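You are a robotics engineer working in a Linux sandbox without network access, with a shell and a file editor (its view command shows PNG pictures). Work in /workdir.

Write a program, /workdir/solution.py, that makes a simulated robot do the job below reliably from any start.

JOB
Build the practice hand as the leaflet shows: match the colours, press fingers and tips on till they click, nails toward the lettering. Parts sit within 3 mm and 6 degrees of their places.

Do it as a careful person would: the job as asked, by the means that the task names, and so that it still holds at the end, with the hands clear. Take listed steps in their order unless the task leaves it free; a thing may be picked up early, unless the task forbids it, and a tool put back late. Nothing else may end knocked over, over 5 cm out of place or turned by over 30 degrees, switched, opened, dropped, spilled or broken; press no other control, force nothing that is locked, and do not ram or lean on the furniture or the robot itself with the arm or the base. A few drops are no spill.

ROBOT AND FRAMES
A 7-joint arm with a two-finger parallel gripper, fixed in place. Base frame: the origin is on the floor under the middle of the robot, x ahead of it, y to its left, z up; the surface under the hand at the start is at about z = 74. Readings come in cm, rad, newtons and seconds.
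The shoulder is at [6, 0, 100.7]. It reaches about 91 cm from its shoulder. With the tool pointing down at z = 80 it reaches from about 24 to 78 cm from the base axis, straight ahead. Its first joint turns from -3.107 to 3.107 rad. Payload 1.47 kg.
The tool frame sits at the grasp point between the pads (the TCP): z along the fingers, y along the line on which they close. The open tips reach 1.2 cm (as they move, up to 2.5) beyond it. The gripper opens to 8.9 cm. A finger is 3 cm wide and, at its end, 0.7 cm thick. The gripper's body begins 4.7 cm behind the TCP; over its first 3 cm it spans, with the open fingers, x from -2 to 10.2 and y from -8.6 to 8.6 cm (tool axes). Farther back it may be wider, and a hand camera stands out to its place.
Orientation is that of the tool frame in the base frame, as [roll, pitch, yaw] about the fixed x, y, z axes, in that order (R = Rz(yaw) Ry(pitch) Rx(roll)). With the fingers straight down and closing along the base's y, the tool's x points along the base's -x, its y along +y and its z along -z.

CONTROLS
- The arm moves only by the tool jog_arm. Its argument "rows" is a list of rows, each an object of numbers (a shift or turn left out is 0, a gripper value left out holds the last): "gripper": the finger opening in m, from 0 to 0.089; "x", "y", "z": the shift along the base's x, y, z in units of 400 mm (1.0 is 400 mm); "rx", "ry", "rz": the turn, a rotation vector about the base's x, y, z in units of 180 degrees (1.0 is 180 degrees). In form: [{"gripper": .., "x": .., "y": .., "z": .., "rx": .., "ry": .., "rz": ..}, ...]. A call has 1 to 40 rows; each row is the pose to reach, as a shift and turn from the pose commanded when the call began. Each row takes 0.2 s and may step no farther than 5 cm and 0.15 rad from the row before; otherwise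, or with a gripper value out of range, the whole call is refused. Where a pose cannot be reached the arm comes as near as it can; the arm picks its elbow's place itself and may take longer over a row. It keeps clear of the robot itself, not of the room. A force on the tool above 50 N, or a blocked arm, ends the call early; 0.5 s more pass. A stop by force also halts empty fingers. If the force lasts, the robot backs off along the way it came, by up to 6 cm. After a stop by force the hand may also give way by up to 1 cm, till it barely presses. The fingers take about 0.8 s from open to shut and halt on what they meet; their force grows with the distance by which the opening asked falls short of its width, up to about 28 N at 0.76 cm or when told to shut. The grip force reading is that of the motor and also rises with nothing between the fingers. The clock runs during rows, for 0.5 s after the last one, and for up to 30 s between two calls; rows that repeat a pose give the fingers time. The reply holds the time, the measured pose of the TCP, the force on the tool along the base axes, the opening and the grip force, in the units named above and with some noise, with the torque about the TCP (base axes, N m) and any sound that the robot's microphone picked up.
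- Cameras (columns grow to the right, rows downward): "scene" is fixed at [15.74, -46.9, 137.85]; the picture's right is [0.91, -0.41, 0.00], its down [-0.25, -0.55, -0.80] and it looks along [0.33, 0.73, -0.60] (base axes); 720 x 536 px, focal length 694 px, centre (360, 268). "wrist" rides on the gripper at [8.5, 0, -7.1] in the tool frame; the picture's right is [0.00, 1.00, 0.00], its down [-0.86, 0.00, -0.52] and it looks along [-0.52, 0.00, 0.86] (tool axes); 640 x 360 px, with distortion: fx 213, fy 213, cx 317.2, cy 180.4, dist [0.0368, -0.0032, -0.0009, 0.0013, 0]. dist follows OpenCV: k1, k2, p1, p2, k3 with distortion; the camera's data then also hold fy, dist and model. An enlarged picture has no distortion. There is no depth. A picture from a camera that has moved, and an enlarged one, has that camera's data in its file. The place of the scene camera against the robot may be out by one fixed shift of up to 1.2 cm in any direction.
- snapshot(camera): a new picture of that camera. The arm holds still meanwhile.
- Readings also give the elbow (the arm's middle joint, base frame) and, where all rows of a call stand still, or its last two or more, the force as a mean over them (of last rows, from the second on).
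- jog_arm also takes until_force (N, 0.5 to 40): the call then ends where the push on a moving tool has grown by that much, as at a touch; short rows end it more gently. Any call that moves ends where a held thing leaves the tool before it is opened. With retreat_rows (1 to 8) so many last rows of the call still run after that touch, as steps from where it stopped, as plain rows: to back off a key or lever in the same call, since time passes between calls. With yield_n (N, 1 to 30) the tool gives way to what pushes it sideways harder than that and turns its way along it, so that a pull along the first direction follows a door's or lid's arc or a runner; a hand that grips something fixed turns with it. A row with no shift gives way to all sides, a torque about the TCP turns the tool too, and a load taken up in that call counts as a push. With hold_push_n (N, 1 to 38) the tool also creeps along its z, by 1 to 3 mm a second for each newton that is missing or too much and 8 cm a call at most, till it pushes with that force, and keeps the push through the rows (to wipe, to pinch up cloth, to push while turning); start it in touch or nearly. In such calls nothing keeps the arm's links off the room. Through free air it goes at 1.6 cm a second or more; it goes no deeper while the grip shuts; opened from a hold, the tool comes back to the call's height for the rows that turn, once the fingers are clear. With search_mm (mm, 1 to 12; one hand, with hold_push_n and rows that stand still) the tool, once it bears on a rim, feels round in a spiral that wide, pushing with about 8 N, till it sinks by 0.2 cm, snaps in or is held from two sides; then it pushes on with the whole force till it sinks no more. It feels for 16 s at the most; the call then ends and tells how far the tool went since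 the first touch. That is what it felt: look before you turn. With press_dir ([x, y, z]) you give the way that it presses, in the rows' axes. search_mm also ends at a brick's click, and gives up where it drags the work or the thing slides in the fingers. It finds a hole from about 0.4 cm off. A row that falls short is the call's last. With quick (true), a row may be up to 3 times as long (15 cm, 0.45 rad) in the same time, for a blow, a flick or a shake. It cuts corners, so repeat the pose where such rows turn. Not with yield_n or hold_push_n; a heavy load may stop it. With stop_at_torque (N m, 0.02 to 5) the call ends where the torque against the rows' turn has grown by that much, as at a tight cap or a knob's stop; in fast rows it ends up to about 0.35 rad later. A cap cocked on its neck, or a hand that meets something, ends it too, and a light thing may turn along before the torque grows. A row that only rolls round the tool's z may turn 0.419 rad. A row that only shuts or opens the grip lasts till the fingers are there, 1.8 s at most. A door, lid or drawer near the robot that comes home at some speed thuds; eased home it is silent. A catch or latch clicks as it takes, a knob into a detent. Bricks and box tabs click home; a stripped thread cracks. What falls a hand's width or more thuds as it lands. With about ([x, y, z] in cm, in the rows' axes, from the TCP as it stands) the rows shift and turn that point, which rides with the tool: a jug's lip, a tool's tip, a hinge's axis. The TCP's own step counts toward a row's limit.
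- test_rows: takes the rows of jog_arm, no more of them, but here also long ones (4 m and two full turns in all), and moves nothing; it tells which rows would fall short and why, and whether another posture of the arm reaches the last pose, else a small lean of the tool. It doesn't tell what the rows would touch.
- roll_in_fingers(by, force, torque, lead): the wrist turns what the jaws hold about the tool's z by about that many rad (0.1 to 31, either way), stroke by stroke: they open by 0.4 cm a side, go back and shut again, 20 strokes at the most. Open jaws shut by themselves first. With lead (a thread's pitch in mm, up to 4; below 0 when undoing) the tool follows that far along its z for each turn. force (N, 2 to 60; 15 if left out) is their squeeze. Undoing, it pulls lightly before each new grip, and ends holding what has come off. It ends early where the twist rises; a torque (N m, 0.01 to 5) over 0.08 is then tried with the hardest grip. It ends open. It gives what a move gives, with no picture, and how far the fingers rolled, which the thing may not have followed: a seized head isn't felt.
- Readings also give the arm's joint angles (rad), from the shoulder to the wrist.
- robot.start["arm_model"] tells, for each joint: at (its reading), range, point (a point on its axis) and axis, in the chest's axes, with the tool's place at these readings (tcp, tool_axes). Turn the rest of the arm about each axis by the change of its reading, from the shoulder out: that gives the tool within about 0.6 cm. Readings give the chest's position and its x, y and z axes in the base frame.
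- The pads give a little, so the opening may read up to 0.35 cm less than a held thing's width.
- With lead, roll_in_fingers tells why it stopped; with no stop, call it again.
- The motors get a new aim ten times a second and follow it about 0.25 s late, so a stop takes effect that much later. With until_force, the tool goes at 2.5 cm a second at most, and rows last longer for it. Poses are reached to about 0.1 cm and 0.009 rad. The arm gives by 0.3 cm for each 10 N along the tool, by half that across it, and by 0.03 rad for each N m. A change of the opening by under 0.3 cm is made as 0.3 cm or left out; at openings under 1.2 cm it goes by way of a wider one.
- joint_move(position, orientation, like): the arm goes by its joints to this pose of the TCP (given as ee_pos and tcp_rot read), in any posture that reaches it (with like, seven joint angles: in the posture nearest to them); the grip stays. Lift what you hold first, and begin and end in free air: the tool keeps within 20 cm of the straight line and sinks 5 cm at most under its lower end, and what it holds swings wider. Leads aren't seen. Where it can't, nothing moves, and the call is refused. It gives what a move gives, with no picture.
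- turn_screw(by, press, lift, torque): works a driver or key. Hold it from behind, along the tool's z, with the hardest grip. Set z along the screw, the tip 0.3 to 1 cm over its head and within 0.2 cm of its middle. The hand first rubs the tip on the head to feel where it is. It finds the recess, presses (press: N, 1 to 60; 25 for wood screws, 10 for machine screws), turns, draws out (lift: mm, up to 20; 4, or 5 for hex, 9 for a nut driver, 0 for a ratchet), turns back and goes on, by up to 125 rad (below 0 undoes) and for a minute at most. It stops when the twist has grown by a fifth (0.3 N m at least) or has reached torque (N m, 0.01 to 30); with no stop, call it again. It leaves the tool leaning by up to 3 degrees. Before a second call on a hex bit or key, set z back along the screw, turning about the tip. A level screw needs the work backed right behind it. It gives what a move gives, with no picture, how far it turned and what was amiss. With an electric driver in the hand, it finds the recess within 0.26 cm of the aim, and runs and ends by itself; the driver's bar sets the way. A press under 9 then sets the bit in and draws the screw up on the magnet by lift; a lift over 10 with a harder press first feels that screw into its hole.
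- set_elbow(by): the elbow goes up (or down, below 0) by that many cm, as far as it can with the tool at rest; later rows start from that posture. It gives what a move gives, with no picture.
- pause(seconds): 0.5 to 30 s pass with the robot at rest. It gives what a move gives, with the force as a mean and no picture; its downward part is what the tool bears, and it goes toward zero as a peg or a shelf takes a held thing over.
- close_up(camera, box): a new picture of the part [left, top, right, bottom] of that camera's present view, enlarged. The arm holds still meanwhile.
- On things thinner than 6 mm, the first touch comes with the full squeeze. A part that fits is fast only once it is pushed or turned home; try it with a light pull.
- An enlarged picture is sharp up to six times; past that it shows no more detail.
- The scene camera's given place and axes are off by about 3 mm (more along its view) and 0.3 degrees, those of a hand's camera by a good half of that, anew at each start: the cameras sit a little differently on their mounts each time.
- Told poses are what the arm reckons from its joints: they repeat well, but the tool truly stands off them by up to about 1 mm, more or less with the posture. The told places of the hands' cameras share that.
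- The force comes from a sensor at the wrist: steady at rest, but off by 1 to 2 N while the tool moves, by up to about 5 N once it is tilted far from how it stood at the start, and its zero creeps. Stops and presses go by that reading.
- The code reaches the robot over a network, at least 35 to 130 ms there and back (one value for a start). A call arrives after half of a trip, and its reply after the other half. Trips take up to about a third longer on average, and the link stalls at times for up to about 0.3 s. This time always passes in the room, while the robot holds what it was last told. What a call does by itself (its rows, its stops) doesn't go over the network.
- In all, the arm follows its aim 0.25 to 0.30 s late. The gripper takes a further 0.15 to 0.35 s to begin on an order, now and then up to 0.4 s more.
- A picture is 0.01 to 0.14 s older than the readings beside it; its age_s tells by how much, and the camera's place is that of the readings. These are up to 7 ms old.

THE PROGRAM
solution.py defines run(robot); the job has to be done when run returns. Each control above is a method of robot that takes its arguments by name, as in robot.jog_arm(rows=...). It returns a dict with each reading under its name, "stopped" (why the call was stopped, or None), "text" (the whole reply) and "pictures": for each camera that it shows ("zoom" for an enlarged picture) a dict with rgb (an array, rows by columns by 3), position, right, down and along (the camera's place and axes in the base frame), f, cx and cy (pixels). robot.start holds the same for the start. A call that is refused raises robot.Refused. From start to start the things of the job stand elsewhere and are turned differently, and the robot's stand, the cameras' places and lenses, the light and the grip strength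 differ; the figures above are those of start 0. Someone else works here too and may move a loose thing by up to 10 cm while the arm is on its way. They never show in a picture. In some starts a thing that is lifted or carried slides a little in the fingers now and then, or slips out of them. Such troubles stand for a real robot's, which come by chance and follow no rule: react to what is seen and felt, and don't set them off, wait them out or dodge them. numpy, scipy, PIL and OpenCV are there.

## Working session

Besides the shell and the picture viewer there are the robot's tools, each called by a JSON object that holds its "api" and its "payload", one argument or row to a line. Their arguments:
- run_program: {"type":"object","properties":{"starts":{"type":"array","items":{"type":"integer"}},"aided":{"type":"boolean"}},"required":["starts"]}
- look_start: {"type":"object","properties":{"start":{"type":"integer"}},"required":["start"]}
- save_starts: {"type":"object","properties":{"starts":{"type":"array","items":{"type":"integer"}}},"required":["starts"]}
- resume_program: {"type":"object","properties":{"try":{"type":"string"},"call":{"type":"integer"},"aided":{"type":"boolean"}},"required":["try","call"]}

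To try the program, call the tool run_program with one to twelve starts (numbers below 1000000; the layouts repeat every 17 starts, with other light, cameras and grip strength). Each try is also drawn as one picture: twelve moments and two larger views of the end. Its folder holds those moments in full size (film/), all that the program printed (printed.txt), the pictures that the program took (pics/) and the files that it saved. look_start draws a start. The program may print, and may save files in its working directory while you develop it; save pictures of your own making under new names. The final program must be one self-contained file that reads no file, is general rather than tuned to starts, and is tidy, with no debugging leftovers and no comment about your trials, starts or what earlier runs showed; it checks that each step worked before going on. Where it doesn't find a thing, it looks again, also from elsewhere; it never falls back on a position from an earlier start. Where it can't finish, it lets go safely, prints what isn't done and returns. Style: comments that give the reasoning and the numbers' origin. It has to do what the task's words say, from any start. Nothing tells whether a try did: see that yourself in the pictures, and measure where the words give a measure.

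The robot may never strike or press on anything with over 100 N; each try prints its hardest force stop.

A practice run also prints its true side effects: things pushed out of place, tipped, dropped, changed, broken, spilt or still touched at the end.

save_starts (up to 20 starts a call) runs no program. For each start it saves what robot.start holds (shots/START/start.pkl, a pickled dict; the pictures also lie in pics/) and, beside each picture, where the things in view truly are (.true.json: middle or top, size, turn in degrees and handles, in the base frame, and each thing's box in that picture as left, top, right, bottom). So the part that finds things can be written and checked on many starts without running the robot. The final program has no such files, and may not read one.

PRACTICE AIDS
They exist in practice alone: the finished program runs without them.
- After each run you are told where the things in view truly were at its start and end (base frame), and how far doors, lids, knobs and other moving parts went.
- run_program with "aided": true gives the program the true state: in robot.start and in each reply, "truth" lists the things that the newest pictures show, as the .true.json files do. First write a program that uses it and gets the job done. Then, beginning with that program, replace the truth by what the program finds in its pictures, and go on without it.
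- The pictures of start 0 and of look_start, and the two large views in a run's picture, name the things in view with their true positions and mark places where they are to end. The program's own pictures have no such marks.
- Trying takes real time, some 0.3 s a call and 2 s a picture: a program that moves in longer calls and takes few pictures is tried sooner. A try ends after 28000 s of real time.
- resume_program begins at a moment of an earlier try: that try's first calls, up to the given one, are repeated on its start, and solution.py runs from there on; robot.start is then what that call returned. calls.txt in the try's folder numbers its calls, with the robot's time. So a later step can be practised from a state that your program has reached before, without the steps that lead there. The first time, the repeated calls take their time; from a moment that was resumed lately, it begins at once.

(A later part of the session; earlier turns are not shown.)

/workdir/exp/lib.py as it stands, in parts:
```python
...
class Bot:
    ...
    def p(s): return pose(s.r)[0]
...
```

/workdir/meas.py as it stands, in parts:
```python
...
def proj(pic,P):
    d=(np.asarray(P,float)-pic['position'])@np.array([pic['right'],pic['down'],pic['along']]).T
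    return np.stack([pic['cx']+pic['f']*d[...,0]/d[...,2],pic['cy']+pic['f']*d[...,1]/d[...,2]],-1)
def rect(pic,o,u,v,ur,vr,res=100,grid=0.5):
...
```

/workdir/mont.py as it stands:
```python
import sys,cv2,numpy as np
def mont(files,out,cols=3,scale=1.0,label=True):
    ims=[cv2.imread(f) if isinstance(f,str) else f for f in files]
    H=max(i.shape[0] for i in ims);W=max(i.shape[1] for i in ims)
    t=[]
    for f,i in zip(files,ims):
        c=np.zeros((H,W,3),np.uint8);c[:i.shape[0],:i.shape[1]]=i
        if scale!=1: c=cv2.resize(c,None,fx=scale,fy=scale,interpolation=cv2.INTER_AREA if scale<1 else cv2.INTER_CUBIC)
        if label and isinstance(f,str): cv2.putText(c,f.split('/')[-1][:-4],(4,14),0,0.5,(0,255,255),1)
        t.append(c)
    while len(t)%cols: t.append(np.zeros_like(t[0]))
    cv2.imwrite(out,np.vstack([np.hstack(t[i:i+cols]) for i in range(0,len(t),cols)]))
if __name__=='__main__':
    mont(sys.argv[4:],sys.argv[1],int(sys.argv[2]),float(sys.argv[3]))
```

{"api": "run_program", "payload": {
  "starts": [2,4,8,15],
  "aided": true
}}

```text
start 2: the program ran to its end; ended at 16 s after 22 calls; force stops 0; side effects: none; picture: runs/007_start2/film.png
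truly, at the start (base frame, cm): hand base middle [49.7, 19.6, 76.7], turned -35.0 degrees; wrist ring middle [45.7, 51.0, 75.5], turned -29.0 degrees; plastic palm middle [50.1, 37.9, 79.8], turned 167.0 degrees; plastic thumb middle [47.3, 1.5, 75.8], turned -68.0 degrees; red nailed fingertip middle [40.8, 1.0, 76.6], turned -90.0 degrees; orange pegged finger middle [44.9, -17.2, 74.9], turned 73.0 degrees; orange nailed fingertip middle [51.9, -3.5, 75.6], turned -39.0 degrees; green pegged finger middle [40.4, 5.2, 75.7], turned -156.0 degrees; green nailed fingertip middle [37.3, -3.2, 75.6], turned -65.0 degrees; blue pegged finger middle [52.2, -7.6, 75.7], turned -62.0 degrees; blue nailed fingertip middle [52.1, 4.9, 75.6], turned -24.0 degrees; purple pegged finger middle [56.1, -14.3, 74.8], turned -53.0 degrees; purple nailed fingertip middle [45.6, -10.1, 75.5], turned -88.0 degrees; parts board middle [47.7, 42.4, 75.2], turned -91.0 degrees; practice hand leaflet middle [75.5, 21.6, 87.3], turned -89.0 degrees; parts board middle [48.0, -2.0, 74.8], turned -90.0 degrees
truly, at the end (base frame, cm): hand base middle [49.7, 19.6, 76.7], turned -35.0 degrees; plastic palm middle [50.1, 37.9, 79.8], turned 167.0 degrees; plastic thumb middle [47.3, 1.5, 75.8], turned -68.0 degrees; red nailed fingertip middle [40.8, 1.0, 76.6], turned -90.0 degrees; orange pegged finger middle [44.9, -17.2, 74.9], turned 73.0 degrees; orange nailed fingertip middle [51.9, -3.5, 75.6], turned -39.0 degrees; green pegged finger middle [40.4, 5.2, 75.7], turned -156.0 degrees; green nailed fingertip middle [37.3, -3.2, 75.6], turned -65.0 degrees; blue pegged finger middle [52.2, -7.6, 75.7], turned -62.0 degrees; blue nailed fingertip middle [52.1, 4.9, 75.6], turned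 -24.0 degrees; purple pegged finger middle [56.1, -14.3, 74.8], turned -53.0 degrees; purple nailed fingertip middle [45.6, -10.1, 75.5], turned -88.0 degrees; parts board middle [48.0, -2.0, 74.8], turned -90.0 degrees

start 4: the program ran to its end; ended at 15 s after 22 calls; force stops 0; side effects: none; picture: runs/007_start4/film.png
truly, at the start (base frame, cm): hand base middle [19.5, 57.7, 76.7], turned -62.0 degrees; wrist ring middle [-0.1, 59.4, 75.3], turned 166.0 degrees; plastic palm middle [4.8, 81.5, 79.8], turned -68.0 degrees; plastic thumb middle [46.1, 28.4, 75.0], turned 59.0 degrees; red nailed fingertip middle [47.1, 34.6, 75.0], turned 109.0 degrees; orange pegged finger middle [42.7, 33.9, 75.7], turned 139.0 degrees; orange nailed fingertip middle [41.8, 25.6, 74.8], turned -42.0 degrees; green pegged finger middle [15.6, 30.6, 74.9], turned -158.0 degrees; green nailed fingertip middle [31.2, 32.1, 75.6], turned 75.0 degrees; blue pegged finger middle [35.9, 38.1, 75.7], turned 59.0 degrees; blue nailed fingertip middle [20.4, 31.7, 74.9], turned 160.0 degrees; purple pegged finger middle [40.7, 36.0, 75.6], turned 57.0 degrees; purple nailed fingertip middle [47.2, 32.5, 74.8], turned 158.0 degrees; parts board middle [35.7, 39.1, 74.8], turned -42.0 degrees
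truly, at the end (base frame, cm): hand base middle [19.5, 57.7, 76.7], turned -62.0 degrees; wrist ring middle [-0.1, 59.4, 75.3], turned 166.0 degrees; plastic palm middle [4.8, 81.5, 79.8], turned -68.0 degrees; plastic thumb middle [46.1, 28.4, 75.0], turned 59.0 degrees; red nailed fingertip middle [47.1, 34.6, 75.0], turned 109.0 degrees; orange pegged finger middle [42.7, 33.9, 75.7], turned 139.0 degrees; orange nailed fingertip middle [41.8, 25.6, 74.8], turned -42.0 degrees; green pegged finger middle [15.6, 30.5, 74.9], turned -159.0 degrees; green nailed fingertip middle [31.2, 32.1, 75.6], turned 75.0 degrees; blue pegged finger middle [35.9, 38.1, 75.7], turned 59.0 degrees; blue nailed fingertip middle [20.4, 31.7, 74.9], turned 160.0 degrees; purple pegged finger middle [40.7, 36.0, 75.6], turned 57.0 degrees; purple nailed fingertip middle [47.2, 32.5, 74.8], turned 158.0 degrees; parts board middle [35.7, 39.1, 74.8], turned -42.0 degrees

start 8: the program ran to its end; ended at 17 s after 22 calls; force stops 0; side effects: none; picture: runs/007_start8/film.png
truly, at the start (base frame, cm): hand base middle [20.3, 59.5, 76.7], turned -50.0 degrees; wrist ring middle [-4.1, 77.3, 75.3], turned -175.0 degrees; plastic palm middle [10.8, 72.1, 79.8], turned 17.0 degrees; plastic thumb middle [38.8, 40.9, 75.9], turned 113.0 degrees; red nailed fingertip middle [40.5, 33.2, 75.7], turned -147.0 degrees; orange pegged finger middle [52.1, 34.5, 74.9], turned 57.0 degrees; orange nailed fingertip middle [35.1, 45.3, 75.6], turned -147.0 degrees; green pegged finger middle [25.5, 43.5, 75.7], turned 76.0 degrees; green nailed fingertip middle [44.5, 25.5, 74.8], turned 8.0 degrees; blue pegged finger middle [43.0, 37.7, 75.7], turned 31.0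 degrees; blue nailed fingertip middle [27.3, 31.4, 75.6], turned 45.0 degrees; purple pegged finger middle [47.3, 30.1, 74.8], turned -160.0 degrees; purple nailed fingertip middle [37.5, 37.4, 75.5], turned 82.0 degrees; parts board middle [35.4, 39.6, 74.8], turned -45.0 degrees
truly, at the end (base frame, cm): hand base middle [20.3, 59.5, 76.7], turned -50.0 degrees; plastic palm middle [10.8, 72.1, 79.8], turned 17.0 degrees; plastic thumb middle [38.8, 40.9, 75.9], turned 113.0 degrees; red nailed fingertip middle [40.5, 33.2, 75.7], turned -147.0 degrees; orange pegged finger middle [52.1, 34.5, 74.9], turned 57.0 degrees; orange nailed fingertip middle [35.1, 45.3, 75.6], turned -147.0 degrees; green pegged finger middle [25.5, 43.5, 75.7], turned 76.0 degrees; green nailed fingertip middle [44.5, 25.5, 74.8], turned 8.0 degrees; blue pegged finger middle [43.0, 37.7, 75.7], turned 31.0 degrees; blue nailed fingertip middle [27.3, 31.4, 75.6], turned 45.0 degrees; purple pegged finger middle [47.3, 30.1, 74.8], turned -160.0 degrees; purple nailed fingertip middle [37.5, 37.4, 75.5], turned 82.0 degrees; parts board middle [35.4, 39.6, 74.8], turned -45.0 degrees

start 15: the program ran to its end; ended at 19 s after 22 calls; force stops 0; side effects: none; picture: runs/007_start15/film.png
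truly, at the start (base frame, cm): hand base middle [21.9, 52.8, 76.7], turned -79.0 degrees; wrist ring middle [17.1, 76.7, 75.5], turned -111.0 degrees; plastic palm middle [12.1, 83.0, 79.8], turned -149.0 degrees; plastic thumb middle [60.7, 35.2, 75.0], turned 180.0 degrees; red nailed fingertip middle [34.4, 32.5, 75.7], turned 79.0 degrees; orange pegged finger middle [50.2, 31.0, 74.9], turned -52.0 degrees; orange nailed fingertip middle [46.4, 47.4, 75.6], turned 26.0 degrees; green pegged finger middle [45.8, 52.6, 75.7], turned -92.0 degrees; green nailed fingertip middle [44.8, 36.2, 75.6], turned 104.0 degrees; blue pegged finger middle [49.6, 25.4, 74.9], turned 139.0 degrees; blue nailed fingertip middle [28.2, 41.7, 74.8], turned -149.0 degrees; purple pegged finger middle [48.9, 21.0, 74.8], turned -97.0 degrees; purple nailed fingertip middle [54.3, 33.4, 74.7], turned 94.0 degrees; parts board middle [11.0, 71.1, 75.2], turned -45.0 degrees
truly, at the end (base frame, cm): hand base middle [21.9, 52.8, 76.7], turned -79.0 degrees; wrist ring middle [17.1, 76.7, 75.5], turned -111.0 degrees; plastic thumb middle [60.7, 35.2, 75.0], turned 180.0 degrees; red nailed fingertip middle [34.4, 32.5, 75.7], turned 79.0 degrees; orange pegged finger middle [50.2, 31.0, 74.9], turned -52.0 degrees; orange nailed fingertip middle [46.4, 47.4, 75.6], turned 26.0 degrees; green pegged finger middle [45.8, 52.6, 75.7], turned -92.0 degrees; green nailed fingertip middle [44.8, 36.2, 75.6], turned 104.0 degrees; blue pegged finger middle [49.6, 25.4, 74.9], turned 139.0 degrees; blue nailed fingertip middle [28.2, 41.7, 74.8], turned -149.0 degrees; purple pegged finger middle [48.9, 21.0, 74.8], turned -97.0 degrees; purple nailed fingertip middle [54.3, 33.4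, 74.7], turned 94.0 degrees; parts board middle [42.4, 39.6, 74.8], turned -45.0 degrees
```

```bash
cd /workdir; python3 -c "
from meas import *
out=[]
for s in (2,4,8,15):
    L=pickle.load(open(f'runs/007_start{s}/log.pkl','rb'))
    out+=[L[i]['pic']['rgb'][:,:,::-1] for i in (0,3,5,6,13)]
mont(out,'view/a.png',5,0.62)
"
```

```text
(no output)
```

View /workdir/view/a.png

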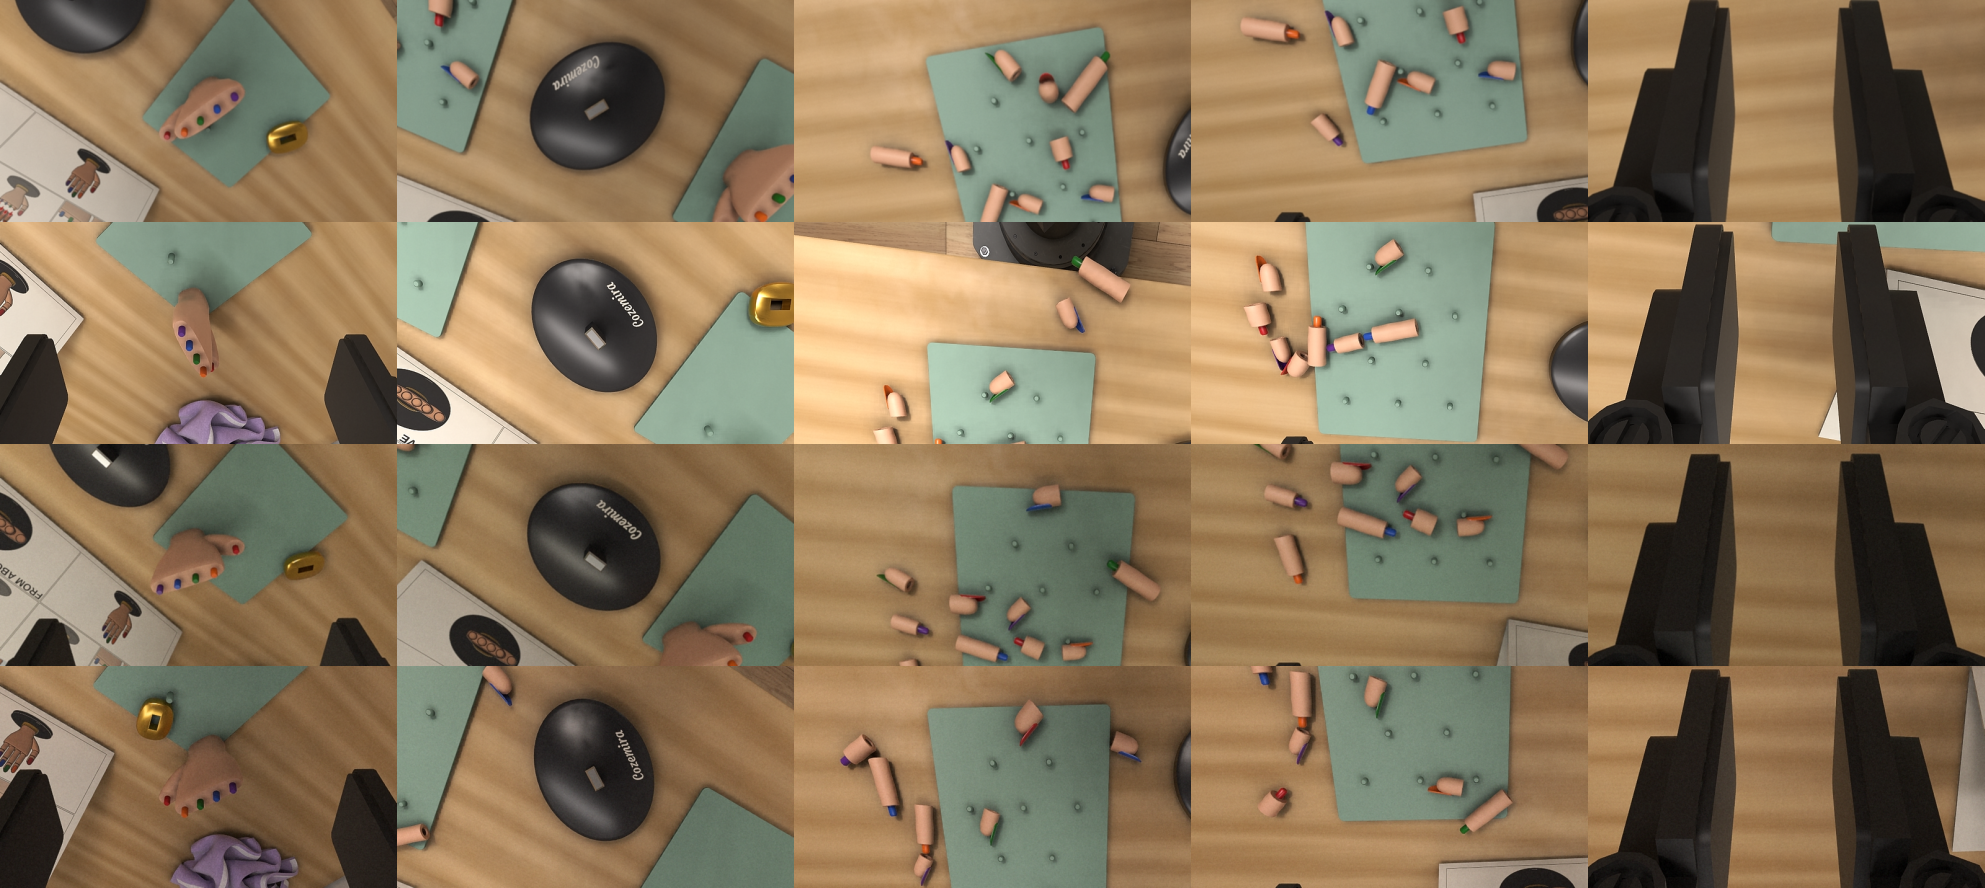

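```bash
cd /workdir; python3 -c "
from meas import *
out=[]
def plot(ims):
    c=np.full((500,640,3),40,np.uint8)
    for x in np.arange(-1.5,2.1,0.5): cv2.line(c,(int((x+1.5)*180),0),(int((x+1.5)*180),500),(90,90,90)); cv2.putText(c,'%g'%x,(int((x+1.5)*180)+2,495),0,0.4,(255,255,255))
    for y in np.arange(-1,1.8,0.5): cv2.line(c,(0,int((1.7-y)*180)),(640,int((1.7-y)*180)),(90,90,90)); cv2.putText(c,'%g'%y,(2,int((1.7-y)*180)),0,0.4,(255,255,255))
    for im in ims:
        s=cv2.GaussianBlur(im.astype(np.float32),(0,0),1.0); g=np.abs(cv2.Sobel(s,-1,1,0)).sum(2)+np.abs(cv2.Sobel(s,-1,0,1)).sum(2)
        k=g<0.25*(s.sum(2)+30); p=s[k]; l=np.log(p+6); u=l[:,0]-l[:,1]; v=l[:,1]-l[:,2]
        X=np.clip(((u+1.5)*180).astype(int),0,639);Y=np.clip(((1.7-v)*180).astype(int),0,499); c[Y,X]=np.clip(p[:,::-1]*1.2,0,255)
    return c
for s in (2,4,8,15):
    L=pickle.load(open(f'runs/007_start{s}/log.pkl','rb'))
    out.append(plot([L[i]['pic']['rgb'] for i in (1,2,5,6,8,9)]))
L=pickle.load(open('runs/005_start0/log.pkl','rb')); out.append(plot([l['pic']['rgb'] for l in L[0:30]+L[48:56]]))
L=pickle.load(open('runs/002_start16/../006_start13/log.pkl','rb')); out.append(plot([l['pic']['rgb'] for l in L[0:7]]))
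mont(out,'view/a.png',3)
"
```

```text
(no output)
```

View /workdir/view/a.png

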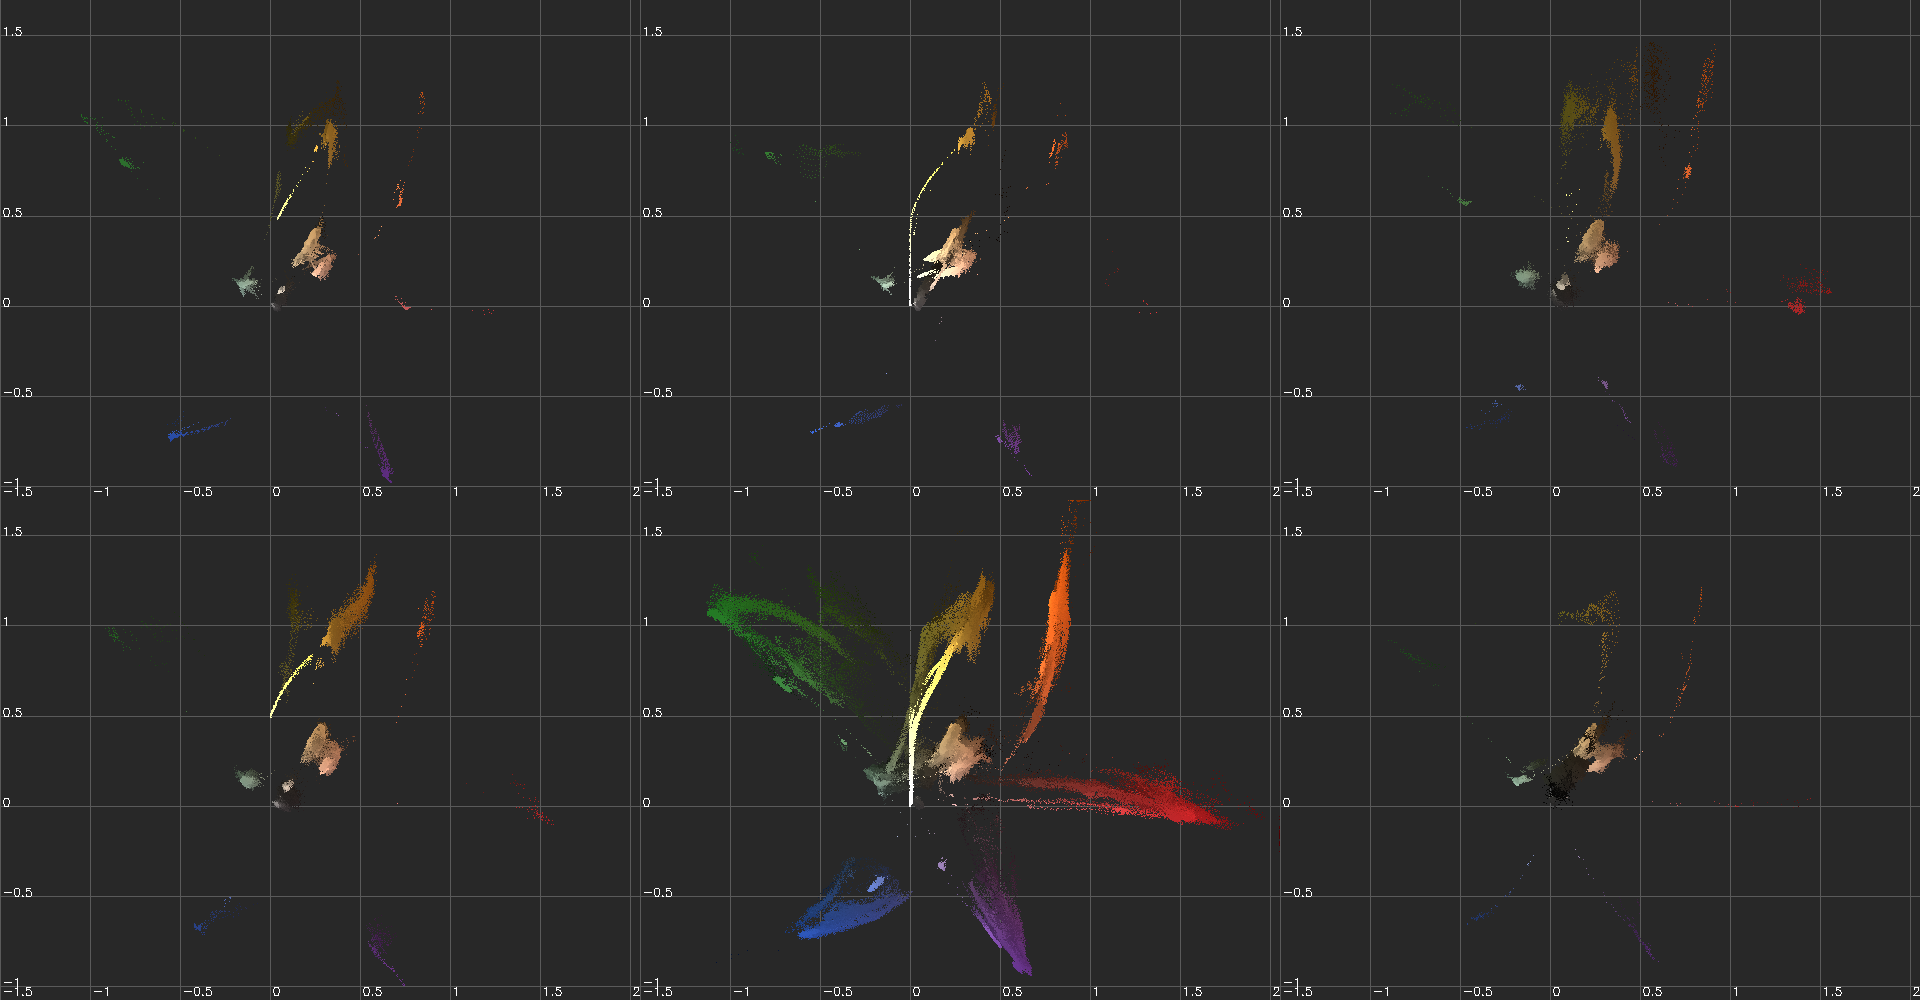

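```bash
cd /workdir; python3 -c "
from meas import *
def uv(y): y=np.radians(y); return np.array([np.cos(y),np.sin(y),0]),np.array([-np.sin(y),np.cos(y),0])
out=[]
for s,c,y in ((4,[35.7,39.1,75.6],-42),(15,[42.4,39.6,75.6],-45)):
    L=pickle.load(open(f'runs/007_start{s}/log.pkl','rb'))
    a=[rect(L[i]['pic'],c,*uv(y),(-10.5,10.5),(-13.5,13.5),res=28,grid=1) for i in (5,6)]
    k=(a[1].min(2)>78)|(a[1].max(2)>90); out.append(np.where(cv2.erode(k.astype(np.uint8),np.ones((5,5)))[...,None]>0,a[1],a[0]))
L=pickle.load(open('runs/005_start0/log.pkl','rb'))
b=rect(L[41]['pic'],[44.6,25.9,79.25],*uv(-130),(-1.6,1.6),(-1,1),res=180,grid=0.2)
r=rect(L[48]['pic'],[55.6,42.6,76.2],*uv(13),(-3.2,3.2),(-2.2,2.2),res=90,grid=0.2)
out.append(np.vstack([b,r]))
mont(out,'view/a.png',3)
L=pickle.load(open('runs/007_start4/log.pkl','rb'))
out=[rect(L[3]['pic'],[19.5,57.7,75.6],*uv(-62),(-8.5,8.5),(-7,7),res=40,grid=1)]
L=pickle.load(open('runs/007_start15/log.pkl','rb'))
out.append(rect(L[4]['pic'],[11,71.1,76.4],*uv(-45),(-10,10),(-11,11),res=25,grid=1))
mont(out,'view/b.png',2)
import cv2,json
p=json.load(open('runs/002_start16/pics/007_zoom.json'));p['rgb']=cv2.imread('runs/002_start16/pics/007_zoom.png')[:,:,::-1];p['position']=np.array(p['position'])
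for n,P in (('post top',[18.1,61.5,79.4]),('foot 75.6',[18.1,61.5,75.6]),('rim near74',[18.1-.13,61.5-7.75,74]),('rim near75.6',[18.1-.13,61.5-7.75,75.6]),('far75.6',[18.1,61.5+7.75,75.6])): print(n,proj(p,P))
"
```

```text
post top [344.05197456 104.67539972]
foot 75.6 [348.70454026 233.51339876]
rim near74 [327.98957092 481.91686682]
rim near75.6 [325.74673267 427.47756686]
far75.6 [363.93822197  62.87494244]
```

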